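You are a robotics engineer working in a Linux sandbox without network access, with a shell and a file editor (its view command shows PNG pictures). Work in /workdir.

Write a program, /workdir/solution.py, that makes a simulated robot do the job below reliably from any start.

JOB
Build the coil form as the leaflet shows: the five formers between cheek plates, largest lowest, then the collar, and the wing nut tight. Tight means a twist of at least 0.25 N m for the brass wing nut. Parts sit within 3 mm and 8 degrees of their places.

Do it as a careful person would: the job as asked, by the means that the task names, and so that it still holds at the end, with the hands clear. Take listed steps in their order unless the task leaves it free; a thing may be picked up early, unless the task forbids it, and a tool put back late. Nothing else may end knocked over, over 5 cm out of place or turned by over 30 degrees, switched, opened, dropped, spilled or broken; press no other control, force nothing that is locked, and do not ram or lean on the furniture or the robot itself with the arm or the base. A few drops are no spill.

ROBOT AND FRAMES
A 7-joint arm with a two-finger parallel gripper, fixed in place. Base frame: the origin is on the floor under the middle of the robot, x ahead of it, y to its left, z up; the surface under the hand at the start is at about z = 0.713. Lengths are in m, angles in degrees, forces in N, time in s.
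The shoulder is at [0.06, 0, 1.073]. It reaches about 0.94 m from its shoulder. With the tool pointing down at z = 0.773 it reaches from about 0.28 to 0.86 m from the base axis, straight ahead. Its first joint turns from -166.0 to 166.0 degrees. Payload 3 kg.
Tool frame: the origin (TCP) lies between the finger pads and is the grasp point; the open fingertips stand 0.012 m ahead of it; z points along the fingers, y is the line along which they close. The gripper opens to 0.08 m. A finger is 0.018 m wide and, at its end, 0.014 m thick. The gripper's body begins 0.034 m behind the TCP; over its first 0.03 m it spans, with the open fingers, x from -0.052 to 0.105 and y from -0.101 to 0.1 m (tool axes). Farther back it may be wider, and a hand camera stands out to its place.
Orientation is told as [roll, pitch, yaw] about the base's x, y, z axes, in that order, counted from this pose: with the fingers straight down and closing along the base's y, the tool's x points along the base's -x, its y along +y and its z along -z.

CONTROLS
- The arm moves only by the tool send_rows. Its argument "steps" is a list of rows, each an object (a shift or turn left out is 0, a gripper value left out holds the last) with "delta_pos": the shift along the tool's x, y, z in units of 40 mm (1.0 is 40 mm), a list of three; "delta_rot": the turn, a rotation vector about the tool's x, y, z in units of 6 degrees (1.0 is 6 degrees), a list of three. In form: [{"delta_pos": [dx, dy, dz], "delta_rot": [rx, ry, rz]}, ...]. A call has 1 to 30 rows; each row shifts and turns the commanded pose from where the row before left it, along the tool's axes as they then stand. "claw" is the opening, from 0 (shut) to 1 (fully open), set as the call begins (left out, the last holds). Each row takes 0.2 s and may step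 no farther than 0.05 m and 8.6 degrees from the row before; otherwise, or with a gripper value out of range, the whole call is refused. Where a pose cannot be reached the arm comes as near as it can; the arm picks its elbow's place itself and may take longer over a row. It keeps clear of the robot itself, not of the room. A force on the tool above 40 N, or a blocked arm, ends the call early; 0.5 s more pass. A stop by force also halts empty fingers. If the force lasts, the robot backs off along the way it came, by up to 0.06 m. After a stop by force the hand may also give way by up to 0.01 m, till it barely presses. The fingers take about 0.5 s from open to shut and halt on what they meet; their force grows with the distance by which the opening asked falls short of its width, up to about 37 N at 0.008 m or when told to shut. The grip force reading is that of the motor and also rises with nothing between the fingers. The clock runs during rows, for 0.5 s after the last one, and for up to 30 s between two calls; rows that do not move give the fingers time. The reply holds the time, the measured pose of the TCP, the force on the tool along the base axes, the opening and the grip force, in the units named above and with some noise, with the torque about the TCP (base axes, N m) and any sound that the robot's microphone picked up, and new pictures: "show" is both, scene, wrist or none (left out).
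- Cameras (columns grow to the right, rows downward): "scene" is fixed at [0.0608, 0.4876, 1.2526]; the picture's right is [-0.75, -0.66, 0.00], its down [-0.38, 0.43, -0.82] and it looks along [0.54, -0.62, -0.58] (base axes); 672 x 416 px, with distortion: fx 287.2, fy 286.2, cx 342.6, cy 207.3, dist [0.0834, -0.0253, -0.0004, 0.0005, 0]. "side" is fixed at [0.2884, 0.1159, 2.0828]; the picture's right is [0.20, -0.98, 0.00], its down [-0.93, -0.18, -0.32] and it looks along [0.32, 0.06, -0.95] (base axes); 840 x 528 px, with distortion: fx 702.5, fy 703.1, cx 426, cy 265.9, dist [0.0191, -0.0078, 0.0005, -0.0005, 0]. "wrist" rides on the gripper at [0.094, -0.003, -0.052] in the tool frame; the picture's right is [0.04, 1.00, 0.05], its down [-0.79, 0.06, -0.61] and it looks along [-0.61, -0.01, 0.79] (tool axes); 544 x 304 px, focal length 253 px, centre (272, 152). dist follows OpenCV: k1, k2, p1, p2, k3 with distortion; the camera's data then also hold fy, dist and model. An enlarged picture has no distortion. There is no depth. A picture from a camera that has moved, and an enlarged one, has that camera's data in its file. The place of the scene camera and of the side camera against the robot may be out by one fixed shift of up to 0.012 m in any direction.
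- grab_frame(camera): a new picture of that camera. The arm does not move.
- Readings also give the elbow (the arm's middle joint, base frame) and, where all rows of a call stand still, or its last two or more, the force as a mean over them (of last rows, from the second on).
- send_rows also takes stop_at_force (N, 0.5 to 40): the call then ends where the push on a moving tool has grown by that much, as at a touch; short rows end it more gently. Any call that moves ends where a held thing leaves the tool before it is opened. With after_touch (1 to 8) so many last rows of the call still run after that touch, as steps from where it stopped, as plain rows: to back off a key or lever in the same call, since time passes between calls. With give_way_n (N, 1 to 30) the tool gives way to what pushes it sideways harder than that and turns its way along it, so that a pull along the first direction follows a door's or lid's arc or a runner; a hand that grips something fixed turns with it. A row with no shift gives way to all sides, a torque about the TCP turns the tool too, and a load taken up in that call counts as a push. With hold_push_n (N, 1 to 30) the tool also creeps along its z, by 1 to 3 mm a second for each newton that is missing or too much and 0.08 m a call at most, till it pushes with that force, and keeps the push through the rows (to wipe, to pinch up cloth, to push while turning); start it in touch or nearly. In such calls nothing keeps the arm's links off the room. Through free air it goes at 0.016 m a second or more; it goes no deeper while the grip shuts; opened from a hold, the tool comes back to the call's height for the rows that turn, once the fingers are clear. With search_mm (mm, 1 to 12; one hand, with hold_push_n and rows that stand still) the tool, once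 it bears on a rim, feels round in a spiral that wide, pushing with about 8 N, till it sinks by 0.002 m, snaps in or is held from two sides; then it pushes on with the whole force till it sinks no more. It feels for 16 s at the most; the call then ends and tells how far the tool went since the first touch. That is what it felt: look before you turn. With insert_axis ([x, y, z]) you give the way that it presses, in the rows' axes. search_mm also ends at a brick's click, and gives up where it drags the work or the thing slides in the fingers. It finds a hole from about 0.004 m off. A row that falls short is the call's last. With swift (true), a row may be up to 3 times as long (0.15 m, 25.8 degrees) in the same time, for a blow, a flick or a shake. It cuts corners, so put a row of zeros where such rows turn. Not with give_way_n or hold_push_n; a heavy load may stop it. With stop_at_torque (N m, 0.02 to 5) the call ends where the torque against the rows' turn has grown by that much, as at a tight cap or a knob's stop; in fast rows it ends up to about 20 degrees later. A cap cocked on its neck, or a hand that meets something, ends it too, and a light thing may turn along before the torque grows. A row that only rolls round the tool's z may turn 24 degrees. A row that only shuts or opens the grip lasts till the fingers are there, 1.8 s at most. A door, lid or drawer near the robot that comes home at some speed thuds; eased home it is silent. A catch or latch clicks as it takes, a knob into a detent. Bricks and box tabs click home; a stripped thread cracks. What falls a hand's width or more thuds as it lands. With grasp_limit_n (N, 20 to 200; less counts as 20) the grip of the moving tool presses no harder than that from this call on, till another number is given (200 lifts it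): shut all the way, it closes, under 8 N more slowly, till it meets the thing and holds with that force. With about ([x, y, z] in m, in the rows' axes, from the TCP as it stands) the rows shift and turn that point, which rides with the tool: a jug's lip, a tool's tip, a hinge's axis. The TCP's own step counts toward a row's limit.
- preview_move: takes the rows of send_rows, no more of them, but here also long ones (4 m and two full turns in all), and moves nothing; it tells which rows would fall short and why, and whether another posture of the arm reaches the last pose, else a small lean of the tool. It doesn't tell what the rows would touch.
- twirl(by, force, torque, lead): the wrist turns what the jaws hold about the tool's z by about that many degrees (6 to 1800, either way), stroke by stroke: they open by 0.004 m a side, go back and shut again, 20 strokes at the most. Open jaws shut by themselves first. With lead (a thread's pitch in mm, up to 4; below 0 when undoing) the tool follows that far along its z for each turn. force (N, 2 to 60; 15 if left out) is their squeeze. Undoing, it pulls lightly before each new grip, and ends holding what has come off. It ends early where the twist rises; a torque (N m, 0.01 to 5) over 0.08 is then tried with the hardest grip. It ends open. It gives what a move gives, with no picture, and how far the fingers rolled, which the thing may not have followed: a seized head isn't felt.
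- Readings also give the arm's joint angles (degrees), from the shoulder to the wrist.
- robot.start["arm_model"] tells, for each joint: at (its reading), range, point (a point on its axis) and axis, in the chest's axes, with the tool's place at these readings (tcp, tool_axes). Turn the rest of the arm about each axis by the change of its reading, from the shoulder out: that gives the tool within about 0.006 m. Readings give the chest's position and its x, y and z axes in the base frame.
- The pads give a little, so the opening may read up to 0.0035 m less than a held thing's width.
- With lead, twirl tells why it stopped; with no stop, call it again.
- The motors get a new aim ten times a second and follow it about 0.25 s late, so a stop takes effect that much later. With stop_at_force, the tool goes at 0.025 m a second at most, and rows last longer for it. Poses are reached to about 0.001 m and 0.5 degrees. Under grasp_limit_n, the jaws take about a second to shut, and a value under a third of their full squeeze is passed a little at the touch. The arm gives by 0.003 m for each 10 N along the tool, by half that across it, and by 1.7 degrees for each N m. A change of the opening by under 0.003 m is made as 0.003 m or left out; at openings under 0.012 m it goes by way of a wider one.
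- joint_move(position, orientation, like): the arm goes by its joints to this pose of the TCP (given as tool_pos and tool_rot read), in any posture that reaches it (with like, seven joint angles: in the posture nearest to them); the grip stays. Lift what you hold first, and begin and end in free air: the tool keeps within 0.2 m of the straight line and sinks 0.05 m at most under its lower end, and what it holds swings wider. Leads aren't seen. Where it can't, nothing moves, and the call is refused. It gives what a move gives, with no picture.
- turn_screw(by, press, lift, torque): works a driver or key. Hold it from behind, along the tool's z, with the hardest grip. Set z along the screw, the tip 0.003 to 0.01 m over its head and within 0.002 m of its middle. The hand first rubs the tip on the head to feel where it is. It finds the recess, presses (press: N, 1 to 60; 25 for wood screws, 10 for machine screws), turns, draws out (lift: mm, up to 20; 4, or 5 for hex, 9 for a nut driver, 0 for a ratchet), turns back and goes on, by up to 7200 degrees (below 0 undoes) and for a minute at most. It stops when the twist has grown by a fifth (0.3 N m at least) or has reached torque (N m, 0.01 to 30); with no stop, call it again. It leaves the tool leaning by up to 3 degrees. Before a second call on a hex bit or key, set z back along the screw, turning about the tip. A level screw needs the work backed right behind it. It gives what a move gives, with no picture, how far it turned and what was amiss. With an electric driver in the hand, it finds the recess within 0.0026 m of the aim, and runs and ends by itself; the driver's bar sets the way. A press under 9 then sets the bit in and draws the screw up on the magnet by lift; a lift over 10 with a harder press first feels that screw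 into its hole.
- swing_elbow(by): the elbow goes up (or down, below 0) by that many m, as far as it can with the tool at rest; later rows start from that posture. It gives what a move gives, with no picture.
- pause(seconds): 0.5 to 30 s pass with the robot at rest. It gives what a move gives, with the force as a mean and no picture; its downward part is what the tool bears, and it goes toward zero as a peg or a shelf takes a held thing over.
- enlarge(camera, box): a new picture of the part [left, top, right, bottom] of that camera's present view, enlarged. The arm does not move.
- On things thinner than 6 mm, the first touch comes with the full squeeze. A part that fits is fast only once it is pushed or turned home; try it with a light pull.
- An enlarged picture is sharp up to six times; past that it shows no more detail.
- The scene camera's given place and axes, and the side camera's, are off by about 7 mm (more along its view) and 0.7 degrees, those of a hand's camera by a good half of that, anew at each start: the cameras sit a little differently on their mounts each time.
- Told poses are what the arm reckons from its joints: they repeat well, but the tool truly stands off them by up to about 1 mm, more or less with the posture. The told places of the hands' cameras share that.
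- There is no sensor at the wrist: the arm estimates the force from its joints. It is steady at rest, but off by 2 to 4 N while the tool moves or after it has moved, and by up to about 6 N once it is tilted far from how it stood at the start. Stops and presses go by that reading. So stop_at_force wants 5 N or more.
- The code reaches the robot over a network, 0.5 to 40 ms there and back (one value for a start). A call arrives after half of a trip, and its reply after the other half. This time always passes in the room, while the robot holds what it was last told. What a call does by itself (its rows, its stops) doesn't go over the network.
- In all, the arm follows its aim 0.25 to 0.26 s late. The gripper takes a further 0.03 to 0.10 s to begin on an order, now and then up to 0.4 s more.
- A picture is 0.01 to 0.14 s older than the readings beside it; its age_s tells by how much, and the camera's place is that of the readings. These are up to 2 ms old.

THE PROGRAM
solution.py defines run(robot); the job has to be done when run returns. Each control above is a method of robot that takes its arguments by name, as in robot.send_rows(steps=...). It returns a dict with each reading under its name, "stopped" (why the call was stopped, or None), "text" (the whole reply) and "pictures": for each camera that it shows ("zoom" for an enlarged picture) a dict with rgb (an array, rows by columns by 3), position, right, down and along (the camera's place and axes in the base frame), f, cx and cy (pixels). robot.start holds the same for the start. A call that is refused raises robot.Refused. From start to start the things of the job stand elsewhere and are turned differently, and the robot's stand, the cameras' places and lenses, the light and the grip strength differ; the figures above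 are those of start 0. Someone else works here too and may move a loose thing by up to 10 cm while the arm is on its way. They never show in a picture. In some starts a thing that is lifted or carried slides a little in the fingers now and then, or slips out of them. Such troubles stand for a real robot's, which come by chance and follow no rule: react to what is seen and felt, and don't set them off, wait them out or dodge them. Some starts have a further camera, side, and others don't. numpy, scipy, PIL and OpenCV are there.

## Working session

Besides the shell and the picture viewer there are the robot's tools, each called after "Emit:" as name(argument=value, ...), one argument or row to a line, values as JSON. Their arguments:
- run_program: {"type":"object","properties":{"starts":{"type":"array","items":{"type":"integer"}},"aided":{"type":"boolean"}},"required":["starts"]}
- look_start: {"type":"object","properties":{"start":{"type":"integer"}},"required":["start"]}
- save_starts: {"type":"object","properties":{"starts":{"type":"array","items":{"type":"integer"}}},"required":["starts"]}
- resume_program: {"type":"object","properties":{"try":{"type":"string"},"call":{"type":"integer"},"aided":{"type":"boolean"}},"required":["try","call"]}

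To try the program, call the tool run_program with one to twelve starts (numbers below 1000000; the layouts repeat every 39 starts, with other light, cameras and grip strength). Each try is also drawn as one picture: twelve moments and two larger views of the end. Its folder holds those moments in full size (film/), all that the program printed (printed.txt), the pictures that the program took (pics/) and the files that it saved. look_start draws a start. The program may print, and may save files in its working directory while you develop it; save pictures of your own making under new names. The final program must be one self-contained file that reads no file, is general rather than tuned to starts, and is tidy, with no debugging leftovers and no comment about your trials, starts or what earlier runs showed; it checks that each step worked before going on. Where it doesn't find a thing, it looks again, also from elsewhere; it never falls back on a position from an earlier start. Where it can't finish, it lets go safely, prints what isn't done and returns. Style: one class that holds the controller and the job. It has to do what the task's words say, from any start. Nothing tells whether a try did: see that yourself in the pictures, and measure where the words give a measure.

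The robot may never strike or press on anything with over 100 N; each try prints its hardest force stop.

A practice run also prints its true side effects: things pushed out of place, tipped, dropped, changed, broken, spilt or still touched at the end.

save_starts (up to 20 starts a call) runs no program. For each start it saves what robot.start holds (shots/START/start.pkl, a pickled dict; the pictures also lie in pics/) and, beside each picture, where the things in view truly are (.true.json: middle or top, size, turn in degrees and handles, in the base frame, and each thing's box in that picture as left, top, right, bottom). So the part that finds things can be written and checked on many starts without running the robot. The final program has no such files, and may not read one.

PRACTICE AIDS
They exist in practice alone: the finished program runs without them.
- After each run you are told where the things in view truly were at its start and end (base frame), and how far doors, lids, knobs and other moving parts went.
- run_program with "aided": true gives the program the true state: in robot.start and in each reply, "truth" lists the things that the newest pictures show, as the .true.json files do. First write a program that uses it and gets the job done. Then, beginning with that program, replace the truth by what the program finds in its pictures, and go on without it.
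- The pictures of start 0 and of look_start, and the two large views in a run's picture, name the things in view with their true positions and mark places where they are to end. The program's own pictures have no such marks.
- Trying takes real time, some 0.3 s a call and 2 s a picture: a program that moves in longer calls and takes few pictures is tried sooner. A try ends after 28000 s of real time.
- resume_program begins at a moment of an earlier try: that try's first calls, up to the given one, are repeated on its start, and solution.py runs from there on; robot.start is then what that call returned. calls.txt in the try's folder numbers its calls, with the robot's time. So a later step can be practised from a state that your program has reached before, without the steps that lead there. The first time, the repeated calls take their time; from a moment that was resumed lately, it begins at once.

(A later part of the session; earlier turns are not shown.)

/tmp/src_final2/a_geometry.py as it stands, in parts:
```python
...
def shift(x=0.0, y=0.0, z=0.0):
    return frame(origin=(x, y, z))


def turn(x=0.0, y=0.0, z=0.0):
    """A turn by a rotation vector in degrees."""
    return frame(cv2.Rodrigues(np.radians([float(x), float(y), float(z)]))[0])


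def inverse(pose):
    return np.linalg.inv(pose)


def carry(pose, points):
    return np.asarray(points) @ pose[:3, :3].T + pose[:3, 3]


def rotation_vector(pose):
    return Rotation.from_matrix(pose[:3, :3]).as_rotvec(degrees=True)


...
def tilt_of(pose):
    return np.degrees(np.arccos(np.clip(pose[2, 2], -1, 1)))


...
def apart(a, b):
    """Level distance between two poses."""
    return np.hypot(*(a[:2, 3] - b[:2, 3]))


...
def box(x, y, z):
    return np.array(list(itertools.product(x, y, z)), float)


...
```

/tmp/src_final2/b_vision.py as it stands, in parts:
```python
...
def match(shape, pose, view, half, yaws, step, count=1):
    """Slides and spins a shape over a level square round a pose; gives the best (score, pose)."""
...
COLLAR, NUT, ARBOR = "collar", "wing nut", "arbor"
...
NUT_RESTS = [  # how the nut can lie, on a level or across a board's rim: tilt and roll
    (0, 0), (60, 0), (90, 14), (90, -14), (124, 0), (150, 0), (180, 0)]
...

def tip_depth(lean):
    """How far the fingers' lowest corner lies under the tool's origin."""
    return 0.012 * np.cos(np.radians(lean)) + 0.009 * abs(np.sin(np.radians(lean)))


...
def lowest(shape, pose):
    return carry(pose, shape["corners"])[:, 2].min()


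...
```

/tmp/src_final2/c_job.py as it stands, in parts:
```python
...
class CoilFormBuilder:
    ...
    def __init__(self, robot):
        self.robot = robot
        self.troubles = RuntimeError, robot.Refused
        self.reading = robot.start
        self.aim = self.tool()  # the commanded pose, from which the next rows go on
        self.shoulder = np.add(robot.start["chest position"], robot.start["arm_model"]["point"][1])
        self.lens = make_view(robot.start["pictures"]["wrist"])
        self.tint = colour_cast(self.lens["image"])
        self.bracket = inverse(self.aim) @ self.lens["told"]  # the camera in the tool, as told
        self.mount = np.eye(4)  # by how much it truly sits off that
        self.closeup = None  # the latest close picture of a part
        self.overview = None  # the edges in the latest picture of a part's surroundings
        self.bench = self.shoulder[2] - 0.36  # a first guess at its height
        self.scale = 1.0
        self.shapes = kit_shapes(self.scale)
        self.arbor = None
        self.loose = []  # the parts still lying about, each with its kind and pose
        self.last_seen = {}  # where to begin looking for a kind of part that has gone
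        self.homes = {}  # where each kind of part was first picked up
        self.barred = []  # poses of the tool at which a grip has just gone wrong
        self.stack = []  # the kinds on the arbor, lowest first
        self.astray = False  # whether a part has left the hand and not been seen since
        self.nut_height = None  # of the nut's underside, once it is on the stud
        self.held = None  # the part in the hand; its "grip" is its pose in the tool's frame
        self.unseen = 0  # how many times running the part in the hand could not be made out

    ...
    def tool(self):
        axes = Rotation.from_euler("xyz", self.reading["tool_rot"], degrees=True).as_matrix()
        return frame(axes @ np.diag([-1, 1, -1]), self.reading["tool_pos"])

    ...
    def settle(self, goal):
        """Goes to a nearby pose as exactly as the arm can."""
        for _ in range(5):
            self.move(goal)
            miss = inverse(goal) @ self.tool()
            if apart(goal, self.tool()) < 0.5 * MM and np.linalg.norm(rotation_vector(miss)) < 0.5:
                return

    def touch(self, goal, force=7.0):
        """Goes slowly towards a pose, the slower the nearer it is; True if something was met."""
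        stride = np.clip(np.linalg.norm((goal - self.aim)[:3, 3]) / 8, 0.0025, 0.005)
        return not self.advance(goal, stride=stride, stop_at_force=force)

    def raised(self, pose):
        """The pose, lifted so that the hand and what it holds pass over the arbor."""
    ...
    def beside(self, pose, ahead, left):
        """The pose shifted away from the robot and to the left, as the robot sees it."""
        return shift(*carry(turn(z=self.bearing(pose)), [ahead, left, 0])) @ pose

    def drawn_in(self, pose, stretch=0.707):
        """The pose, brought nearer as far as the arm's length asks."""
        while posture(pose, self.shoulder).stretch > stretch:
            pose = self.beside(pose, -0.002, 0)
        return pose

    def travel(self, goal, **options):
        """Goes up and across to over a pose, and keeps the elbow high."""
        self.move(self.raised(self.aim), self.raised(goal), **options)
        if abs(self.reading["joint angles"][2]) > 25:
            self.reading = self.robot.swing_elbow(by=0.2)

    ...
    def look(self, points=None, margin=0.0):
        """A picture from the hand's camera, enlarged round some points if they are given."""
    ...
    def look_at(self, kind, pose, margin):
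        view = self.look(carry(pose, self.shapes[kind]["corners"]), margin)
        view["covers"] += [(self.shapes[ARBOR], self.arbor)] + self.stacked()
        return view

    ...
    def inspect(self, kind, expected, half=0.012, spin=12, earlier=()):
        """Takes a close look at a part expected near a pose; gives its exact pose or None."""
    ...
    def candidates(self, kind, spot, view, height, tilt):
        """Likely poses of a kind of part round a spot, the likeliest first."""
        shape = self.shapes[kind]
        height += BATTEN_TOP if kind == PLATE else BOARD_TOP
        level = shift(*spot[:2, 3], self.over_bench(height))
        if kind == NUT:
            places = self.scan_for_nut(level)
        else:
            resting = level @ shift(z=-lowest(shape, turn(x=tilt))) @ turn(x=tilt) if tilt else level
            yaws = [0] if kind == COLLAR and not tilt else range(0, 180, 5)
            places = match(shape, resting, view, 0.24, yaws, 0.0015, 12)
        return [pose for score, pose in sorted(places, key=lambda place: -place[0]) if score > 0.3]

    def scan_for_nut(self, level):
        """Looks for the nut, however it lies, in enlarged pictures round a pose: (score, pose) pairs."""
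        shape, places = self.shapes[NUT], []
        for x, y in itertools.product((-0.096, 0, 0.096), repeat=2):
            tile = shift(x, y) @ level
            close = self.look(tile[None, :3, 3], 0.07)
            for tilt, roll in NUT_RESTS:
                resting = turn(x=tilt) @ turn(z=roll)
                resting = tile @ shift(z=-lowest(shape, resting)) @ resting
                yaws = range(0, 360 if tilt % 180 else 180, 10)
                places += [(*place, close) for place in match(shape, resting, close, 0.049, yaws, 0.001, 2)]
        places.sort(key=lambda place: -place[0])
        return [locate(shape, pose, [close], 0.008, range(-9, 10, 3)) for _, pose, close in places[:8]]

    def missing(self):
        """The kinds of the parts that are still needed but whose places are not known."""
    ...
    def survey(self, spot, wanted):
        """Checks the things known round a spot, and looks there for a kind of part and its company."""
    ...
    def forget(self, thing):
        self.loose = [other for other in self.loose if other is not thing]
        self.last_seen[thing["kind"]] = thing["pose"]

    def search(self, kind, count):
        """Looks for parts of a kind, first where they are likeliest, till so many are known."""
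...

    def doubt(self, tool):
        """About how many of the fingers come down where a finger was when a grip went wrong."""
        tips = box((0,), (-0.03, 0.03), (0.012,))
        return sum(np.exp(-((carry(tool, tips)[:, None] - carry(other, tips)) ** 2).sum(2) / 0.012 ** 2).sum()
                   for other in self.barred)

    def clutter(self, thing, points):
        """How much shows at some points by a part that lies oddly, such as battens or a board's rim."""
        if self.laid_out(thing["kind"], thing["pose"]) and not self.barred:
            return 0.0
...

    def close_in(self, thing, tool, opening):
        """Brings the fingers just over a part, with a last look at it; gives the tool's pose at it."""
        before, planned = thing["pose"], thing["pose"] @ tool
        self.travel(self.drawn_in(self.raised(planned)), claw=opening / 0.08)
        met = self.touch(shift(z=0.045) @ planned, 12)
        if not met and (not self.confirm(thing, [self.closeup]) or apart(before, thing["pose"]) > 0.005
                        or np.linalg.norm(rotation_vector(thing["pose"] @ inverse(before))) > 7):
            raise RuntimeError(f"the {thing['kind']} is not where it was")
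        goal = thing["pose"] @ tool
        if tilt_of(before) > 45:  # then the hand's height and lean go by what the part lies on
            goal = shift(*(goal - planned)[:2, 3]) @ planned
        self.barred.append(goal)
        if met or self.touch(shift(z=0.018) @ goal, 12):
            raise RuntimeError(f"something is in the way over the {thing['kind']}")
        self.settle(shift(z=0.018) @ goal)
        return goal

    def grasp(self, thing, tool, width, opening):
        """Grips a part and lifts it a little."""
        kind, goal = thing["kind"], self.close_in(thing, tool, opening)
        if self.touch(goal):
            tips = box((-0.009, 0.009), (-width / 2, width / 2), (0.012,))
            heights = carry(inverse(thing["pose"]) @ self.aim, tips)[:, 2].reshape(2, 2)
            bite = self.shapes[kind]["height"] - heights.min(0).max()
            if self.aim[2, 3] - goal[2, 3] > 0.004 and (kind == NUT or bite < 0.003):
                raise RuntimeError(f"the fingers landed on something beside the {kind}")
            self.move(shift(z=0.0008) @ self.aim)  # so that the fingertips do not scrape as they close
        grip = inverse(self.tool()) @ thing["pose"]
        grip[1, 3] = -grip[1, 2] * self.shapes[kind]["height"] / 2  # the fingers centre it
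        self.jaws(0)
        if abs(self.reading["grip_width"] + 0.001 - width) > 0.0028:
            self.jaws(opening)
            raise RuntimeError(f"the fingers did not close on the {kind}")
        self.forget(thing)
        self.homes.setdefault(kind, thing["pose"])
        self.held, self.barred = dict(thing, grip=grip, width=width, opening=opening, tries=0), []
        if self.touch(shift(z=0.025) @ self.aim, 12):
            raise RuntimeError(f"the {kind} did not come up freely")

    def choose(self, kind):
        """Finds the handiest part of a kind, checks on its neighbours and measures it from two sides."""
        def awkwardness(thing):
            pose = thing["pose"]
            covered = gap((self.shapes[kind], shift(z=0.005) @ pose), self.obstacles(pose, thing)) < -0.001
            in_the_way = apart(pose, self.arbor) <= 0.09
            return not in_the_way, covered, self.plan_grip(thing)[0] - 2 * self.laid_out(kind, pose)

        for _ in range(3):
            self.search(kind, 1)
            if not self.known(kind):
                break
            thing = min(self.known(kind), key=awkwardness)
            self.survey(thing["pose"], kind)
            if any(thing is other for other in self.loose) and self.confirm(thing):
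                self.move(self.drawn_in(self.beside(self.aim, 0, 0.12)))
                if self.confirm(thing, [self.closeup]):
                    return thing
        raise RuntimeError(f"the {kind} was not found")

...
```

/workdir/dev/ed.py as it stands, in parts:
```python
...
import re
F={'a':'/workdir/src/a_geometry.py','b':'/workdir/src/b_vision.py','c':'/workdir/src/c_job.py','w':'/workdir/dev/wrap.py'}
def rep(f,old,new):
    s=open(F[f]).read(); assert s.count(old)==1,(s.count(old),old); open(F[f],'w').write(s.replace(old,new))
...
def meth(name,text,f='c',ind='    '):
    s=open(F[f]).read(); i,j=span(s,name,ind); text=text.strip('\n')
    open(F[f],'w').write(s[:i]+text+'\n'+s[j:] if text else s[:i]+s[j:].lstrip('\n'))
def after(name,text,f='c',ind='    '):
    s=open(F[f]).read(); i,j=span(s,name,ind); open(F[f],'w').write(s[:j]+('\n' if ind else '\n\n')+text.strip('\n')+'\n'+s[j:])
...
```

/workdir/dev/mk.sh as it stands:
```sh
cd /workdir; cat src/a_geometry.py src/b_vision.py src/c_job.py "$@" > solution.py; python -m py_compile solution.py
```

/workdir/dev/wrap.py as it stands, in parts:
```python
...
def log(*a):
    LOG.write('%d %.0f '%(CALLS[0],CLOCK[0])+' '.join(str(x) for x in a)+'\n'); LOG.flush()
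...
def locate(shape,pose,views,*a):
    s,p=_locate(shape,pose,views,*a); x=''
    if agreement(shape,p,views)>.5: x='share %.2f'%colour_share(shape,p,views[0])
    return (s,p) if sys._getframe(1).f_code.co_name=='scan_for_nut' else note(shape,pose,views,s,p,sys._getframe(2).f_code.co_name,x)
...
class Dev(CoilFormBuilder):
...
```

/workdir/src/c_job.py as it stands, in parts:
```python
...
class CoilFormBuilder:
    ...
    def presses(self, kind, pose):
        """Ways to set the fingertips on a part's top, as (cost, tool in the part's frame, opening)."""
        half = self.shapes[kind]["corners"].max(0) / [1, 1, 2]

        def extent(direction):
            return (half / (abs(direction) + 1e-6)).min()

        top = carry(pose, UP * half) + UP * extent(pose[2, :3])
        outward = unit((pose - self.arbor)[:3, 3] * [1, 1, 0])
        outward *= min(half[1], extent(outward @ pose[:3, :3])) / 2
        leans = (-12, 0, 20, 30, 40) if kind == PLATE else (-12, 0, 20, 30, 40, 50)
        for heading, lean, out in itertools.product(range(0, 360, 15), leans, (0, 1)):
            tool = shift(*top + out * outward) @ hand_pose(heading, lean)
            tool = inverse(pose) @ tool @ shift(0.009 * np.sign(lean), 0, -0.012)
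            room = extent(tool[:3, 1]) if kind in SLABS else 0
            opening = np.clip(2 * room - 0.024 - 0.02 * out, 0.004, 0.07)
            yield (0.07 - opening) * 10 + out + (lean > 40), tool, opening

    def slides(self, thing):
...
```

```bash
cd /workdir && cat > /tmp/e.py <<'E'
import sys; sys.path.insert(0,'/workdir/dev'); from ed import *
rep(c,'''        self.barred = []  # poses of the tool at which a grip has just gone wrong
''','''        self.barred = []  # poses of the tool at which a grip has just gone wrong
        self.abandoned = []  # and those that it has just set out for in vain
''')
meth('scan_for_nut','''    def scan_for_nut(self, level):
        """Looks for the nut, however it lies, in enlarged pictures round a pose: (score, pose) pairs."""
        shape, found = self.shapes[NUT], []
        tiles = [shift(x, y) @ level for x, y in itertools.product((-0.096, 0, 0.096), repeat=2)]
        views = [self.look(tile[None, :3, 3], 0.07) for tile in tiles]
        for tilt, roll in NUT_RESTS:
            resting = turn(x=tilt) @ turn(z=roll)
            resting = shift(z=-lowest(shape, resting)) @ resting
            yaws = range(0, 360 if tilt % 180 else 180, 10)
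            places = [(*place, view) for tile, view in zip(tiles, views)
                      for place in match(shape, tile @ resting, view, 0.049, yaws, 0.001, 2)]
            places.sort(key=lambda place: -place[0])
            found += [locate(shape, pose, [view], 0.008, range(-9, 10, 3)) for _, pose, view in places[:3]]
        return found
''')
meth('doubt','''    def doubt(self, tool):
        """About how many fingers come down where one was when a grip went wrong or, less, was given up."""
        tips = box((0,), (-0.03, 0.03), (0.012,))

        def overlap(other):
            return np.exp(-((carry(tool, tips)[:, None] - carry(other, tips)) ** 2).sum(2) / 0.012 ** 2).sum()

        return sum(map(overlap, self.barred)) + 0.3 * sum(map(overlap, self.abandoned))
''')
meth('close_in','''    def unmoved(self, thing):
        """Measures a part from close by; if the last picture from afar disagrees, the near one counts."""
        before = thing["pose"]
        for earlier in ([self.closeup], []):
            pose = self.inspect(thing["kind"], before, earlier=earlier)
            if pose is not None:
                thing["pose"], turned = pose, rotation_vector(pose @ inverse(before))
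                return apart(before, pose) < 0.005 and np.linalg.norm(turned) < 7
        self.forget(thing)
        return False

    def close_in(self, thing, tool, opening):
        """Brings the fingers just over a part, with a last look at it; gives the tool's pose at it."""
        before, planned = thing["pose"], thing["pose"] @ tool
        self.abandoned.append(planned)
        self.travel(self.drawn_in(self.raised(planned)), claw=opening / 0.08)
        met = self.touch(shift(z=0.045) @ planned, 12)
        if not met and not self.unmoved(thing):
            raise RuntimeError(f"the {thing['kind']} is not seen where it was")
        self.abandoned.pop()
        goal = thing["pose"] @ tool
        if tilt_of(before) > 45:  # then the hand's height and lean go by what the part lies on
            goal = shift(*(goal - planned)[:2, 3]) @ planned
        self.barred.append(goal)
        if met or self.touch(shift(z=0.018) @ goal, 12):
            raise RuntimeError(f"something is in the way over the {thing['kind']}")
        self.settle(shift(z=0.018) @ goal)
        return goal
''')
rep(c,'''        self.held, self.barred = dict(thing, grip=grip, width=width, opening=opening, tries=0), []
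''','''        self.held = dict(thing, grip=grip, width=width, opening=opening, tries=0)
        self.barred, self.abandoned = [], []
''')
rep(c,'''                self.barred = []
                break''','''                self.barred, self.abandoned = [], []
                break''')
rep(c,'''        for _ in range(3):
            self.search(kind, 1)''','''        for aside in (0, -0.06, -0.13):
            self.search(kind, 1)''')
rep(c,'''            self.survey(thing["pose"], kind)
''','''            self.survey(self.beside(thing["pose"], 0, aside), kind)
''')
E
cat dev/ed.py; python /tmp/e.py; diff /tmp/src_final2/c_job.py src/c_job.py; awk 'length>110{print FILENAME": "FNR}' src/*.py; sh dev/mk.sh dev/wrap.py
```

```text
"""usage: from ed import *; rep(file, old, new); meth(name, text) replaces a method in c_job"""
import re
F={'a':'/workdir/src/a_geometry.py','b':'/workdir/src/b_vision.py','c':'/workdir/src/c_job.py','w':'/workdir/dev/wrap.py'}
def rep(f,old,new):
    s=open(F[f]).read(); assert s.count(old)==1,(s.count(old),old); open(F[f],'w').write(s.replace(old,new))
def span(s,name,ind):
    i=s.index('\n'+ind+'def '+name+'(')+1
    m=re.compile(r'\n\n+(?='+ind+r'(def |# --|@)|\S)').search(s,i)
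    return i,(m.start()+1 if m else len(s))
def meth(name,text,f='c',ind='    '):
    s=open(F[f]).read(); i,j=span(s,name,ind); text=text.strip('\n')
    open(F[f],'w').write(s[:i]+text+'\n'+s[j:] if text else s[:i]+s[j:].lstrip('\n'))
def after(name,text,f='c',ind='    '):
    s=open(F[f]).read(); i,j=span(s,name,ind); open(F[f],'w').write(s[:j]+('\n' if ind else '\n\n')+text.strip('\n')+'\n'+s[j:])
def func(f,name,text): meth(name,text,f,'')Traceback (most recent call last):
  File "/tmp/e.py", line 2, in <module>
    rep(c,'''        self.barred = []  # poses of the tool at which a grip has just gone wrong
        ^
NameError: name 'c' is not defined
```

```bash
cd /workdir && sed -i "s/^rep(c,/rep('c',/" /tmp/e.py && python /tmp/e.py; diff /tmp/src_final2/c_job.py src/c_job.py | grep -c '^[<>]'; awk 'length>110{print FILENAME": "FNR}' src/*.py; sh dev/mk.sh dev/wrap.py; grep -n "def choose" -A22 src/c_job.py
```

```text
60
629:    def choose(self, kind):
630-        """Finds the handiest part of a kind, checks on its neighbours and measures it from two sides."""
631-        def awkwardness(thing):
632-            pose = thing["pose"]
633-            covered = gap((self.shapes[kind], shift(z=0.005) @ pose), self.obstacles(pose, thing)) < -0.001
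634-            in_the_way = apart(pose, self.arbor) <= 0.09
635-            return not in_the_way, covered, self.plan_grip(thing)[0] - 2 * self.laid_out(kind, pose)
636-
637-        for aside in (0, -0.06, -0.13):
638-            self.search(kind, 1)
639-            if not self.known(kind):
640-                break
641-            thing = min(self.known(kind), key=awkwardness)
642-            self.survey(self.beside(thing["pose"], 0, aside), kind)
643-            if any(thing is other for other in self.loose) and self.confirm(thing):
644-                self.move(self.drawn_in(self.beside(self.aim, 0, 0.12)))
645-                if self.confirm(thing, [self.closeup]):
646-                    return thing
647-        raise RuntimeError(f"the {kind} was not found")
648-
649-    def fetch(self, kind):
650-        """Picks up a part of a kind, first righting it or sliding it if it lies badly."""
651-        for _ in range(5):
```

```bash
cd /workdir && cat > dev/xblind.py <<'E'

BLIND={}
_unmoved=Dev.unmoved
def unmoved(s,thing):
    n=len(s.stack); key=n,tilt_of(thing['pose'])>45
    if n in(1,5,10,11,12):
        here=s.tool(); first=BLIND.setdefault(key,here)
        if apart(first,here)<.005 and np.linalg.norm(rotation_vector(inverse(first)@here))<5:
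            s.look_at(thing['kind'],thing['pose'],.012); log('  BLIND',n); s.forget(thing); return False
    return _unmoved(s,thing)
Dev.unmoved=unmoved
E
sh dev/mk.sh dev/wrap.py dev/xblind.py
```

```text
(no output)
```

Emit:
run_program(
  starts=[260552,117118,117178,2001,117051,733624],
  aided=true,
)

```text
start 260552: the program ran to its end; ended at 1423 s after 992 calls; force stops 0; side effects: none; picture: runs/075_start260552/film.png
truly, at the start (base frame, m): former arbor middle [0.604, 0.322, 0.779], turned 85.0 degrees; brown cheek plate middle [0.239, 0.404, 0.721], turned 161.0 degrees; red coil former middle [0.682, 0.093, 0.718], turned -149.0 degrees; brown cheek plate middle [0.317, 0.373, 0.721], turned -26.0 degrees; yellow coil former middle [0.839, 0.086, 0.718], turned 135.0 degrees; brown cheek plate middle [0.396, 0.334, 0.721], turned -42.0 degrees; green coil former middle [0.734, 0.193, 0.718], turned 115.0 degrees; brown cheek plate middle [0.298, 0.526, 0.721], turned 151.0 degrees; blue coil former middle [0.719, -0.015, 0.718], turned 108.0 degrees; brown cheek plate middle [0.373, 0.495, 0.721], turned 139.0 degrees; white coil former middle [0.619, 0.149, 0.718], turned 116.0 degrees; brown cheek plate middle [0.445, 0.455, 0.721], turned -40.0 degrees; clamp collar middle [0.601, 0.071, 0.716], turned 43.0 degrees; brass wing nut middle [0.621, 0.011, 0.72], turned -50.0 degrees; former board middle [0.706, 0.096, 0.706], turned -56.0 degrees
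truly, at the end (base frame, m): former arbor middle [0.604, 0.322, 0.779], turned 85.0 degrees; brown cheek plate middle [0.604, 0.321, 0.755], turned 85.0 degrees; red coil former middle [0.604, 0.322, 0.745], turned 84.0 degrees; brown cheek plate middle [0.604, 0.321, 0.775], turned -96.0 degrees; yellow coil former middle [0.604, 0.321, 0.765], turned -96.0 degrees; brown cheek plate middle [0.604, 0.321, 0.735], turned -95.0 degrees; green coil former middle [0.604, 0.321, 0.785], turned -96.0 degrees; brown cheek plate middle [0.604, 0.321, 0.795], turned 85.0 degrees; blue coil former middle [0.604, 0.321, 0.805], turned 85.0 degrees; brown cheek plate middle [0.604, 0.322, 0.835], turned 83.0 degrees; white coil former middle [0.604, 0.322, 0.825], turned 83.0 degrees; brown cheek plate middle [0.604, 0.322, 0.815], turned -96.0 degrees; clamp collar middle [0.604, 0.322, 0.843], turned 6.0 degrees; brass wing nut middle [0.604, 0.322, 0.86], turned 177.0 degrees; coil form leaflet middle [0.827, 0.436, 0.828], turned -43.0 degrees; former board middle [0.708, 0.097, 0.706], turned -56.0 degrees
Trying again: the red former is not seen where it was.
Trying again: the green former is not seen where it was.
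Trying again: the cheek plate is not seen where it was.
Trying again: the collar is not seen where it was.
Trying again: the wing nut is not seen where it was.
Trying again: the wing nut is not seen where it was.
Trying again: the wing nut is not seen where it was.
Trying again: the wing nut is not seen where it was.
Trying again: the wing nut is not seen where it was.
Trying again: the wing nut slipped.
Trying again: the wing nut is not seen where it was.
Trying again: the wing nut slipped.
The coil form is built and the wing nut is tight.

start 117118: the program ran to its end; ended at 1163 s after 793 calls; force stops 0; side effects: none; picture: runs/075_start117118/film.png
truly, at the start (base frame, m): former arbor middle [0.397, 0.508, 0.794], turned -88.0 degrees; brown cheek plate middle [0.067, 0.677, 0.741], turned 157.0 degrees; red coil former middle [0.709, 0.398, 0.736], turned 158.0 degrees; brown cheek plate middle [0.148, 0.648, 0.741], turned 176.0 degrees; yellow coil former middle [0.617, 0.358, 0.736], turned -58.0 degrees; brown cheek plate middle [0.223, 0.617, 0.741], turned -9.0 degrees; green coil former middle [0.624, 0.459, 0.736], turned 163.0 degrees; brown cheek plate middle [0.128, 0.809, 0.741], turned 156.0 degrees; blue coil former middle [0.632, 0.292, 0.736], turned -56.0 degrees; brown cheek plate middle [0.205, 0.781, 0.741], turned -43.0 degrees; white coil former middle [0.535, 0.364, 0.736], turned -74.0 degrees; brown cheek plate middle [0.278, 0.747, 0.741], turned 149.0 degrees; clamp collar middle [0.478, 0.305, 0.734], turned -113.0 degrees; brass wing nut middle [0.568, 0.276, 0.74], turned 102.0 degrees; former board middle [0.614, 0.365, 0.724], turned -40.0 degrees
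truly, at the end (base frame, m): former arbor middle [0.397, 0.508, 0.794], turned -88.0 degrees; brown cheek plate middle [0.396, 0.509, 0.809], turned 92.0 degrees; red coil former middle [0.397, 0.508, 0.761], turned -88.0 degrees; brown cheek plate middle [0.397, 0.509, 0.79], turned 92.0 degrees; yellow coil former middle [0.396, 0.508, 0.78], turned -88.0 degrees; brown cheek plate middle [0.397, 0.509, 0.752], turned -88.0 degrees; green coil former middle [0.397, 0.508, 0.799], turned 91.0 degrees; brown cheek plate middle [0.397, 0.509, 0.846], turned -90.0 degrees; blue coil former middle [0.397, 0.509, 0.818], turned -88.0 degrees; brown cheek plate middle [0.397, 0.509, 0.827], turned -89.0 degrees; white coil former middle [0.397, 0.509, 0.837], turned -89.0 degrees; brown cheek plate middle [0.397, 0.509, 0.771], turned -88.0 degrees; clamp collar middle [0.397, 0.509, 0.854], turned -142.0 degrees; brass wing nut middle [0.397, 0.508, 0.871], turned -84.0 degrees; former board middle [0.614, 0.365, 0.724], turned -40.0 degrees; cheek board middle [0.173, 0.712, 0.729], turned -22.0 degrees
Trying again: the red former is not seen where it was.
Trying again: the green former is not seen where it was.
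Trying again: the cheek plate is not seen where it was.
Trying again: the collar is not seen where it was.
Trying again: the wing nut is not seen where it was.
Trying again: the wing nut is not seen where it was.
Trying again: the wing nut is not seen where it was.
The coil form is built and the wing nut is tight.

start 117178: the program ran to its end; ended at 636 s after 465 calls; force stops 0; side effects: none; picture: runs/075_start117178/film.png
truly, at the start (base frame, m): former arbor middle [0.36, 0.512, 0.781], turned 78.0 degrees; brown cheek plate middle [0.018, 0.759, 0.725], turned 80.0 degrees; red coil former middle [0.648, 0.394, 0.72], turned -63.0 degrees; brown cheek plate middle [0.06, 0.677, 0.725], turned -74.0 degrees; yellow coil former middle [0.54, 0.381, 0.72], turned -62.0 degrees; brown cheek plate middle [0.091, 0.596, 0.725], turned -54.0 degrees; green coil former middle [0.526, 0.481, 0.72], turned 1.0 degrees; brown cheek plate middle [0.156, 0.826, 0.725], turned 107.0 degrees; blue coil former middle [0.564, 0.281, 0.72], turned 71.0 degrees; brown cheek plate middle [0.192, 0.732, 0.725], turned 117.0 degrees; white coil former middle [0.485, 0.406, 0.72], turned -58.0 degrees; brown cheek plate middle [0.221, 0.656, 0.725], turned -65.0 degrees; clamp collar middle [0.421, 0.33, 0.719], turned 148.0 degrees; brass wing nut middle [0.523, 0.248, 0.724], turned 96.0 degrees; cheek board middle [0.123, 0.709, 0.713], turned -66.0 degrees
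truly, at the end (base frame, m): former arbor middle [0.36, 0.512, 0.781], turned 78.0 degrees; brown cheek plate middle [0.36, 0.513, 0.757], turned 78.0 degrees; red coil former middle [0.361, 0.512, 0.748], turned -102.0 degrees; brown cheek plate middle [0.36, 0.512, 0.738], turned 78.0 degrees; yellow coil former middle [0.361, 0.512, 0.767], turned -102.0 degrees; brown cheek plate middle [0.36, 0.512, 0.777], turned -102.0 degrees; green coil former middle [0.361, 0.512, 0.787], turned 78.0 degrees; brown cheek plate middle [0.155, 0.826, 0.725], turned 107.0 degrees; blue coil former middle [0.36, 0.512, 0.806], turned 78.0 degrees; brown cheek plate middle [0.361, 0.512, 0.816], turned -101.0 degrees; white coil former middle [0.361, 0.512, 0.826], turned -102.0 degrees; brown cheek plate middle [0.361, 0.513, 0.797], turned 78.0 degrees; clamp collar middle [0.421, 0.33, 0.719], turned 148.0 degrees; brass wing nut middle [0.523, 0.248, 0.724], turned 96.0 degrees; cheek board middle [0.123, 0.709, 0.713], turned -66.0 degrees; work cloth middle [0.551, 0.974, 0.705], its own corners [[0.07, 1.051, 0.706], [0.687, 0.517, 0.704], [0.977, 0.902, 0.704], [0.444, 1.41, 0.705]], 100% lying open
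Trying again: the red former is not seen where it was.
Trying again: the green former is not seen where it was.
Trying again: the green former is not seen where it was.
Trying again: the cheek plate is not seen where it was.
CRASH

start 2001: the program ran to its end; ended at 1305 s after 863 calls; force stops 0; side effects: none; picture: runs/075_start2001/film.png
truly, at the start (base frame, m): former arbor middle [0.552, 0.551, 0.788], turned -147.0 degrees; brown cheek plate middle [0.172, 0.678, 0.738], turned 138.0 degrees; red coil former middle [0.786, 0.39, 0.733], turned -178.0 degrees; brown cheek plate middle [0.252, 0.629, 0.738], turned 149.0 degrees; yellow coil former middle [0.652, 0.354, 0.733], turned 77.0 degrees; brown cheek plate middle [0.336, 0.581, 0.738], turned 149.0 degrees; green coil former middle [0.682, 0.479, 0.733], turned -17.0 degrees; brown cheek plate middle [0.238, 0.785, 0.738], turned -45.0 degrees; blue coil former middle [0.692, 0.296, 0.733], turned 115.0 degrees; brown cheek plate middle [0.323, 0.736, 0.738], turned 161.0 degrees; white coil former middle [0.617, 0.407, 0.733], turned 130.0 degrees; brown cheek plate middle [0.404, 0.689, 0.738], turned -44.0 degrees; clamp collar middle [0.55, 0.376, 0.732], turned -144.0 degrees; brass wing nut middle [0.631, 0.273, 0.735], turned -151.0 degrees
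truly, at the end (base frame, m): former arbor middle [0.552, 0.551, 0.788], turned -147.0 degrees; brown cheek plate middle [0.552, 0.551, 0.802], turned -149.0 degrees; red coil former middle [0.552, 0.551, 0.757], turned -147.0 degrees; brown cheek plate middle [0.552, 0.551, 0.748], turned 34.0 degrees; yellow coil former middle [0.552, 0.551, 0.775], turned -147.0 degrees; brown cheek plate middle [0.552, 0.55, 0.784], turned -147.0 degrees; green coil former middle [0.552, 0.551, 0.793], turned 33.0 degrees; brown cheek plate middle [0.552, 0.55, 0.766], turned 34.0 degrees; blue coil former middle [0.552, 0.551, 0.811], turned -149.0 degrees; brown cheek plate middle [0.552, 0.551, 0.82], turned 34.0 degrees; white coil former middle [0.552, 0.551, 0.829], turned 33.0 degrees; brown cheek plate middle [0.552, 0.551, 0.838], turned -147.0 degrees; clamp collar middle [0.551, 0.551, 0.846], turned -172.0 degrees; brass wing nut middle [0.552, 0.551, 0.861], turned 141.0 degrees; former board middle [0.681, 0.379, 0.722], turned -56.0 degrees; coil form leaflet middle [0.748, 0.753, 0.843], turned -41.0 degrees
Trying again: the red former is not seen where it was.
Trying again: the green former is not seen where it was.
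Trying again: the green former is not seen where it was.
Trying again: the cheek plate is not seen where it was.
Trying again: the collar is not seen where it was.
Trying again: the wing nut is not seen where it was.
Trying again: the wing nut is not seen where it was.
Trying again: the wing nut is not seen where it was.
Trying again: the wing nut is not seen where it was.
Trying again: the wing nut is not seen where it was.
The coil form is built and the wing nut is tight.

start 117051: the program ran to its end; ended at 1434 s after 941 calls; force stops 2, the hardest at 40 N; side effects: none; picture: runs/075_start117051/film.png
truly, at the start (base frame, m): former arbor middle [0.552, 0.551, 0.788], turned -147.0 degrees; brown cheek plate middle [0.172, 0.678, 0.738], turned 138.0 degrees; red coil former middle [0.786, 0.39, 0.733], turned -178.0 degrees; brown cheek plate middle [0.252, 0.629, 0.738], turned 149.0 degrees; yellow coil former middle [0.652, 0.354, 0.733], turned 77.0 degrees; brown cheek plate middle [0.336, 0.581, 0.738], turned 149.0 degrees; green coil former middle [0.682, 0.479, 0.733], turned -17.0 degrees; brown cheek plate middle [0.238, 0.785, 0.738], turned -45.0 degrees; blue coil former middle [0.692, 0.296, 0.733], turned 115.0 degrees; brown cheek plate middle [0.323, 0.736, 0.738], turned 161.0 degrees; white coil former middle [0.617, 0.407, 0.733], turned 130.0 degrees; brown cheek plate middle [0.404, 0.689, 0.738], turned -44.0 degrees; clamp collar middle [0.55, 0.376, 0.732], turned -144.0 degrees; brass wing nut middle [0.631, 0.273, 0.735], turned -151.0 degrees; cheek board middle [0.287, 0.68, 0.726], turned -31.0 degrees
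truly, at the end (base frame, m): former arbor middle [0.552, 0.551, 0.788], turned -147.0 degrees; brown cheek plate middle [0.552, 0.551, 0.802], turned -147.0 degrees; red coil former middle [0.552, 0.551, 0.757], turned -147.0 degrees; brown cheek plate middle [0.552, 0.551, 0.784], turned -147.0 degrees; yellow coil former middle [0.552, 0.551, 0.775], turned -147.0 degrees; brown cheek plate middle [0.552, 0.551, 0.766], turned 33.0 degrees; green coil former middle [0.552, 0.551, 0.793], turned 33.0 degrees; brown cheek plate middle [0.552, 0.551, 0.748], turned 33.0 degrees; blue coil former middle [0.552, 0.551, 0.811], turned -147.0 degrees; brown cheek plate middle [0.552, 0.551, 0.838], turned 33.0 degrees; white coil former middle [0.552, 0.551, 0.829], turned 33.0 degrees; brown cheek plate middle [0.551, 0.551, 0.82], turned -147.0 degrees; clamp collar middle [0.552, 0.55, 0.846], turned -171.0 degrees; brass wing nut middle [0.552, 0.551, 0.861], turned 144.0 degrees; coil form leaflet middle [0.748, 0.753, 0.843], turned -41.0 degrees; former board middle [0.683, 0.381, 0.722], turned -56.0 degrees
Trying again: the red former is not seen where it was.
Trying again: the green former is not seen where it was.
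Trying again: the green former is not seen where it was.
Trying again: the cheek plate is not seen where it was.
Trying again: the collar is not seen where it was.
Trying again: the wing nut is not seen where it was.
Trying again: the wing nut is not seen where it was.
Trying again: the wing nut is not seen where it was.
Trying again: the wing nut is not seen where it was.
Trying again: the wing nut is not seen where it was.
Trying again: the wing nut is not seen where it was.
The coil form is built and the wing nut is tight.

start 733624: the program ran to its end; ended at 1385 s after 928 calls; force stops 0; side effects: none; picture: runs/075_start733624/film.png
truly, at the start (base frame, m): former arbor middle [0.798, 0.004, 0.788], turned -98.0 degrees; brown cheek plate middle [0.648, 0.409, 0.734], turned 85.0 degrees; red coil former middle [0.668, -0.198, 0.728], turned -123.0 degrees; brown cheek plate middle [0.654, 0.32, 0.734], turned -71.0 degrees; yellow coil former middle [0.799, -0.264, 0.728], turned -16.0 degrees; brown cheek plate middle [0.651, 0.221, 0.734], turned 81.0 degrees; green coil former middle [0.822, -0.15, 0.728], turned 66.0 degrees; brown cheek plate middle [0.781, 0.412, 0.734], turned 110.0 degrees; blue coil former middle [0.704, -0.287, 0.728], turned 87.0 degrees; brown cheek plate middle [0.784, 0.317, 0.734], turned 90.0 degrees; white coil former middle [0.719, -0.128, 0.728], turned -29.0 degrees; brown cheek plate middle [0.777, 0.226, 0.734], turned -103.0 degrees; clamp collar middle [0.623, -0.13, 0.727], turned -176.0 degrees; brass wing nut middle [0.6, -0.267, 0.73], turned -58.0 degrees; former board middle [0.732, -0.204, 0.717], turned -90.0 degrees
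truly, at the end (base frame, m): former arbor middle [0.798, 0.004, 0.788], turned -98.0 degrees; brown cheek plate middle [0.798, 0.004, 0.746], turned 82.0 degrees; red coil former middle [0.797, 0.005, 0.755], turned 82.0 degrees; brown cheek plate middle [0.797, 0.004, 0.765], turned 82.0 degrees; yellow coil former middle [0.798, 0.004, 0.774], turned 82.0 degrees; brown cheek plate middle [0.798, 0.004, 0.822], turned -99.0 degrees; green coil former middle [0.798, 0.004, 0.793], turned 82.0 degrees; brown cheek plate middle [0.798, 0.004, 0.841], turned 81.0 degrees; blue coil former middle [0.797, 0.004, 0.812], turned -98.0 degrees; brown cheek plate middle [0.797, 0.004, 0.784], turned 82.0 degrees; white coil former middle [0.797, 0.004, 0.831], turned -99.0 degrees; brown cheek plate middle [0.798, 0.004, 0.803], turned -98.0 degrees; clamp collar middle [0.797, 0.004, 0.849], turned 175.0 degrees; brass wing nut middle [0.798, 0.004, 0.866], turned -146.0 degrees; former board middle [0.732, -0.204, 0.717], turned -90.0 degrees; coil form leaflet middle [1.057, -0.042, 0.841], turned -96.0 degrees
Trying again: the red former is not seen where it was.
Trying again: the red former slipped.
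Trying again: the red former slipped.
Trying again: the green former is not seen where it was.
Trying again: the cheek plate slipped.
Trying again: the white former slipped.
Trying again: the cheek plate is not seen where it was.
Trying again: the collar is not seen where it was.
Trying again: the wing nut is not seen where it was.
Trying again: the wing nut is not seen where it was.
Trying again: the wing nut is not seen where it was.
The coil form is built and the wing nut is tight.
```

```bash
cd /workdir; tail -22 runs/075_start117178/log.txt | cut -c1-220; echo ------; grep -n -B7 -A4 "40 N" runs/075_start117051/log.txt | grep -v TRUTH | cut -c1-330 | head -40
```

```text
460 624   fit 94 confirm cheek 0.92 d [-0.2 -0.1  0. ] [ 0. -0.  0.] share 1.00
460 624  topple inf [155.8 825.2 723.7] y16.5 t0.1 False
460 624  drag 1.35 [155.8 825.2 723.7] y16.5 t0.1 to [155.8 825.2 723.7] y46.5 t0.1 tool [ 1.6  0.9 20.1] y-151.5 t150.1 0.04194070487255954 0.8s
462 636   call send_rows {'stop_at_force': 12} [156.1 827.  789.1] F [2.3, -0.1, -0.9] Tz 0.15 w 0.0419 q7 -108.3 
463 636   BLIND 10
463 636 PRINT Trying again: the cheek plate is not seen where it was.
464 636 Traceback (most recent call last):
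  File "solution.py", line 1677, in run
    try: b.build()
         ~~~~~~~^^
  File "solution.py", line 1572, in build
    self.persist(self.add, index)
    ~~~~~~~~~~~~^^^^^^^^^^^^^^^^^
  File "solution.py", line 1534, in persist
    self.recover()
    ~~~~~~~~~~~~^^
  File "solution.py", line 1663, in recover
    s.robot.grab_frame(camera='scene'); log('  TRUTH',[(e['name'].split()[0],*[round(x*1e3) for x in e['centre']],e['yaw'],e['tilt']) for e in s.robot.truth if 'leaflet' not in e['name']]); super().recover()
                                                                                                                  ~^^^^^^^
KeyError: 'yaw'

465 636 END 10 real 722 cpu 52
------
306-600 849   fit 123 confirm wing 0.77 d [-0.1  0.2  0. ] [ 0.   0.  -0.3] share 0.99
307-602 851   fit 124 confirm wing 0.78 d [-2.5 -1.   8.3] [-2.1  7.4 -0.5] share 1.00
308-602 851  grasp wing nut [638.1 264.5 733.9] y-56.1 t90.9 tool [ 1.4  6.6 14.7] y-101.7 t77.1 open 13.0 fall 0 [ 567.9   21.5   34.4 -113. ]
309-605 863   call send_rows {'stop_at_force': 12} [630.9 278.1 785.1] F [-0.7, -1.1, 0.3] Tz 0.06 w 0.055 q7 -101.5 
310-606 863   fit 125 unmoved wing 0.82 d [-0.5  0.5  1.5] [-0.  -0.   0.4] share 1.00
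311-607 866   call send_rows {'stop_at_force': 12} [630.1 278.1 758.8] F [-0.6, -0.7, 0.8] Tz 0.16 w 0.055 q7 -101.6 
312-609 869   call send_rows {'stop_at_force': 7.0} [630.1 277.2 740.4] F [-1.2, -0.6, 1.0] Tz 0.05 w 0.055 q7 -101.8 
313:610 870   call send_rows {'claw': 0.0} [629.7 276.8 740.5] F [-1.3, -1.8, 1.3] Tz -0.09 w 0.0413 q7 -101.8 stopped in row 1: the force on the tool passed its limit at 40 N (the readings are from after the stop); the commanded pose is now the measured one
314-611 872   call send_rows {'stop_at_force': 12} [630.3 277.  765.5] F [-1.1, -0.1, -2.1] Tz -0.02 w 0.0413 q7 -101.4 
315-613 881   call send_rows {'stop_at_force': 10} [684.7 385.6 760.7] F [-1.2, -0.3, -0.2] Tz -0.01 w 0.0413 q7 -118.4 
316:614 884   call send_rows {'stop_at_force': 6} [684.5 385.4 740.8] F [-0.5, 0.1, -0.8] Tz 0.14 w 0.0413 q7 -118.6 stopped in row 10: the force on the tool passed its limit at 40 N (the readings are from after the stop); the commanded pose is now the measured one
317-627 892   nutc 16 11.4s ['[695.1 375.8 734.6] y149.4 t90.0', '[696.6 377.2 732.9] y164.0 t88.9', '[699.8 382.7 735.1] y98.1 t117.2', '[808.5 344.9 745.2] y97.6 t135.4']
318-628 892   fit 126 sift wing 0.80 d [ 0.7  0.9 -0. ] [-0.   0.   3.2] share 1.00
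319-628 892  survey [698.2 378. ] missing {}
320-631 906   fit 127 confirm wing 0.80 d [-0.1 -0.  -0. ] [-0.   0.  -0.5] share 1.00
```

```bash
cd /workdir && grep -H "passed its limit" runs/*/log.txt | sed -E 's#runs/([0-9]+_start[0-9]+)[^:]*:([0-9]+) [0-9]+ +call (\S+) (\{[^}]*\}).* w ([0-9.]+) .*(row [0-9]+).*limit at ([0-9]+ N).*#\1 \2 \3 \4 w\5 \6 \7#' | tail -45; cat dev/spike.py | head -30
```

```text
015_start90 495 send_rows {'claw': 0.0} w0.0 row 2 46 N
021_start200 506 send_rows {'stop_at_force': 7.0} w0.0538 row 5 40 N
023_start216 734 send_rows {} w0.065 row 2 61 N
runs/023_start216/log.txt:734 882 PRINT Trying again: the arm was stopped: stopped in row 2: the force on the tool passed its limit at 61 N (the readings are from after the stop); the commanded pose is now the measured one.
023_start220 869 send_rows {} w0.0125 row 2 40 N
runs/023_start220/log.txt:869 1230 PRINT Trying again: the arm was stopped: stopped in row 2: the force on the tool passed its limit at 40 N (the readings are from after the stop); the commanded pose is now the measured one.
023_start221 923 send_rows {'stop_at_force': 7.0} w0.0419 row 2 40 N
023_start221 934 send_rows {} w0.0381 row 2 40 N
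runs/023_start221/log.txt:934 1294 PRINT Trying again: the arm was stopped: stopped in row 2: the force on the tool passed its limit at 40 N (the readings are from after the stop); the commanded pose is now the measured one.
024_start260 609 send_rows {'stop_at_force': 25} w0.0699 row 6 40 N
024_start260 675 send_rows {'stop_at_force': 25} w0.0699 row 7 40 N
026_start222 655 send_rows {'claw': 1.0} w0.0773 row 2 40 N
runs/026_start222/log.txt:655 874 PRINT Trying again: the arm was stopped: stopped in row 2: the force on the tool passed its limit at 40 N (the readings are from after the stop); the commanded pose is now the measured one.
028_start219 893 send_rows {'stop_at_force': 12} w0.0445 row 8 40 N
046_start316 608 send_rows {'claw': 0.0} w0.0445 row 2 40 N
046_start321 443 send_rows {'stop_at_force': 25} w0.0672 row 11 40 N
046_start321 655 send_rows {'stop_at_force': 7.0} w0.056 row 9 40 N
046_start324 532 send_rows {'claw': 0.0} w0.0414 row 2 40 N
046_start337 100 send_rows {'stop_at_force': 8} w0.0562 row 18 40 N
046_start344 697 send_rows {'stop_at_force': 7.0} w0.059 row 9 40 N
046_start346 831 send_rows {'stop_at_force': 7.0} w0.058 row 9 40 N
048_start316 604 send_rows {'stop_at_force': 7.0} w0.058 row 6 40 N
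049_start364 501 send_rows {'claw': 0.0} w0.0407 row 3 40 N
049_start382 493 send_rows {'claw': 0.0} w0.0403 row 1 58 N
054_start401 831 send_rows {} w0.0609 row 2 40 N
runs/054_start401/log.txt:831 1146 PRINT Trying again: the arm was stopped: stopped in row 2: the force on the tool passed its limit at 40 N (the readings are from after the stop); the commanded pose is now the measured one.
054_start401 924 send_rows {} w0.0609 row 2 40 N
runs/054_start401/log.txt:924 1330 PRINT Trying again: the arm was stopped: stopped in row 2: the force on the tool passed its limit at 40 N (the readings are from after the stop); the commanded pose is now the measured one.
054_start401 1147 send_rows {'stop_at_force': 7.0} w0.0606 row 9 40 N
054_start417 1048 send_rows {'stop_at_force': 7.0} w0.0551 row 5 40 N
054_start417 1189 send_rows {'stop_at_force': 7.0} w0.0558 row 6 40 N
054_start417 1346 send_rows {'stop_at_force': 25} w0.0037 row 20 40 N
054_start417 1380 send_rows {} w0.0551 row 1 48 N
054_start428 1276 send_rows {'stop_at_force': 7.0} w0.0589 row 9 40 N
054_start428 1330 send_rows {'stop_at_force': 7.0} w0.0589 row 9 40 N
055_start463 588 send_rows {'claw': 0.0} w0.0 row 1 40 N
070_start2001 476 send_rows {'stop_at_force': 12} w0.0414 row 1 40 N
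070_start2001 478 send_rows {'claw': 0.0} w0.0414 row 1 40 N
075_start117051 610 send_rows {'claw': 0.0} w0.0413 row 1 40 N
075_start117051 614 send_rows {'stop_at_force': 6} w0.0413 row 10 40 N
import glob,re,sys
for f in sorted(glob.glob('runs/0*/log.txt')):
    if int(f[5:8])<21: continue
    L=open(f).read().split('\n')
    for i,l in enumerate(L):
        m=re.search(r'grasp ([a-z ]+) \[([^\]]*)\] y\S+ t(\S+) tool \[([^\]]*)\] y(\S+) t(\S+)',l)
        if not m: continue
        for j in range(i+1,min(i+9,len(L))):
            if 'PRINT' in L[j]: break
            if "'claw': 0.0" in L[j]:
                lim=re.search(r'limit at (\d+)',L[j])
                if lim or (m[1]=='wing nut' and float(m[3])>45):
                    p=L[j-1]; g=lambda s:re.search(r'\} \[([^\]]*)\] F \[([^\]]*)\].* w (\S+)',s)
                    a,b=g(p),g(L[j])
                    if a: print(f[5:17],m[1][:6],'t',m[3],'tooly',m[5],'tt',m[6],'dz %.1f'%(float(a[1].split()[2])-float(m[2].split()[2])),'Fz',a[2].split(',')[2],'stop' if 'stopped' in p else '-','w',b[3],'Fz2',b[2].split(',')[2],lim[1]+' N row '+re.search(r'row (\d)',L[j])[1] if lim else '')
                break
```

```bash
cd /workdir && cat > /tmp/e.py <<'E'
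import sys; sys.path.insert(0,'/workdir/dev'); from ed import *
rep('w',"e['yaw'],e['tilt'])","e.get('yaw'),e.get('tilt'))")
meth('doubt','''    def doubt(self, tool):
        """How much speaks against a pose of the tool, from the tries that have just failed."""
        return overlap(tool, self.barred) + 0.3 * overlap(tool, self.abandoned)
''')
after('tip_depth','''def overlap(tool, others):
    """About how many of the fingers come down where a finger was at other poses of the tool."""
    tips = box((0,), (-0.03, 0.03), (0.012,))
    return sum(np.exp(-((carry(tool, tips)[:, None] - carry(other, tips)) ** 2).sum(2) / 0.012 ** 2).sum()
               for other in others)
''','b','')
rep('c','''            yield (0.07 - opening) * 10 + out + (lean > 40), tool, opening
''','''            cost = (0.07 - opening) * 10 + out + (lean > 40) + 0.3 * overlap(pose @ tool, self.abandoned)
            yield cost, tool, opening
''')
E
python /tmp/e.py; awk 'length>110{print FILENAME": "FNR}' src/*.py; sh dev/mk.sh dev/wrap.py dev/xblind.py; grep -n "def tip_depth" -A16 src/b_vision.py; grep -c " drag " runs/07[0-5]*/log.txt | grep -v ":0"
```

```text
221:def tip_depth(lean):
222-    """How far the fingers' lowest corner lies under the tool's origin."""
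223-    return 0.012 * np.cos(np.radians(lean)) + 0.009 * abs(np.sin(np.radians(lean)))
224-
225-
226-def overlap(tool, others):
227-    """About how many of the fingers come down where a finger was at other poses of the tool."""
228-    tips = box((0,), (-0.03, 0.03), (0.012,))
229-    return sum(np.exp(-((carry(tool, tips)[:, None] - carry(other, tips)) ** 2).sum(2) / 0.012 ** 2).sum()
230-               for other in others)
231-
232-
233-def gap(one, others):
234-    """The least distance from a (shape, pose) to other such pairs; below 0 where they overlap."""
235-    least = 1.0
236-    for other in others:
237-        for (shape, pose), (solid, place) in [(one, other), (other, one)]:
runs/070_start2007/log.txt:1
runs/070_start2015/log.txt:1
runs/070_start2163/log.txt:1
runs/071_start2027/log.txt:1
runs/071_start2122/log.txt:1
runs/071_start2178/log.txt:2
runs/071_start97533/log.txt:2
runs/072_start97533/log.txt:2
runs/075_start117051/log.txt:2
runs/075_start117118/log.txt:1
runs/075_start117178/log.txt:1
runs/075_start2001/log.txt:1
runs/075_start260552/log.txt:2
```

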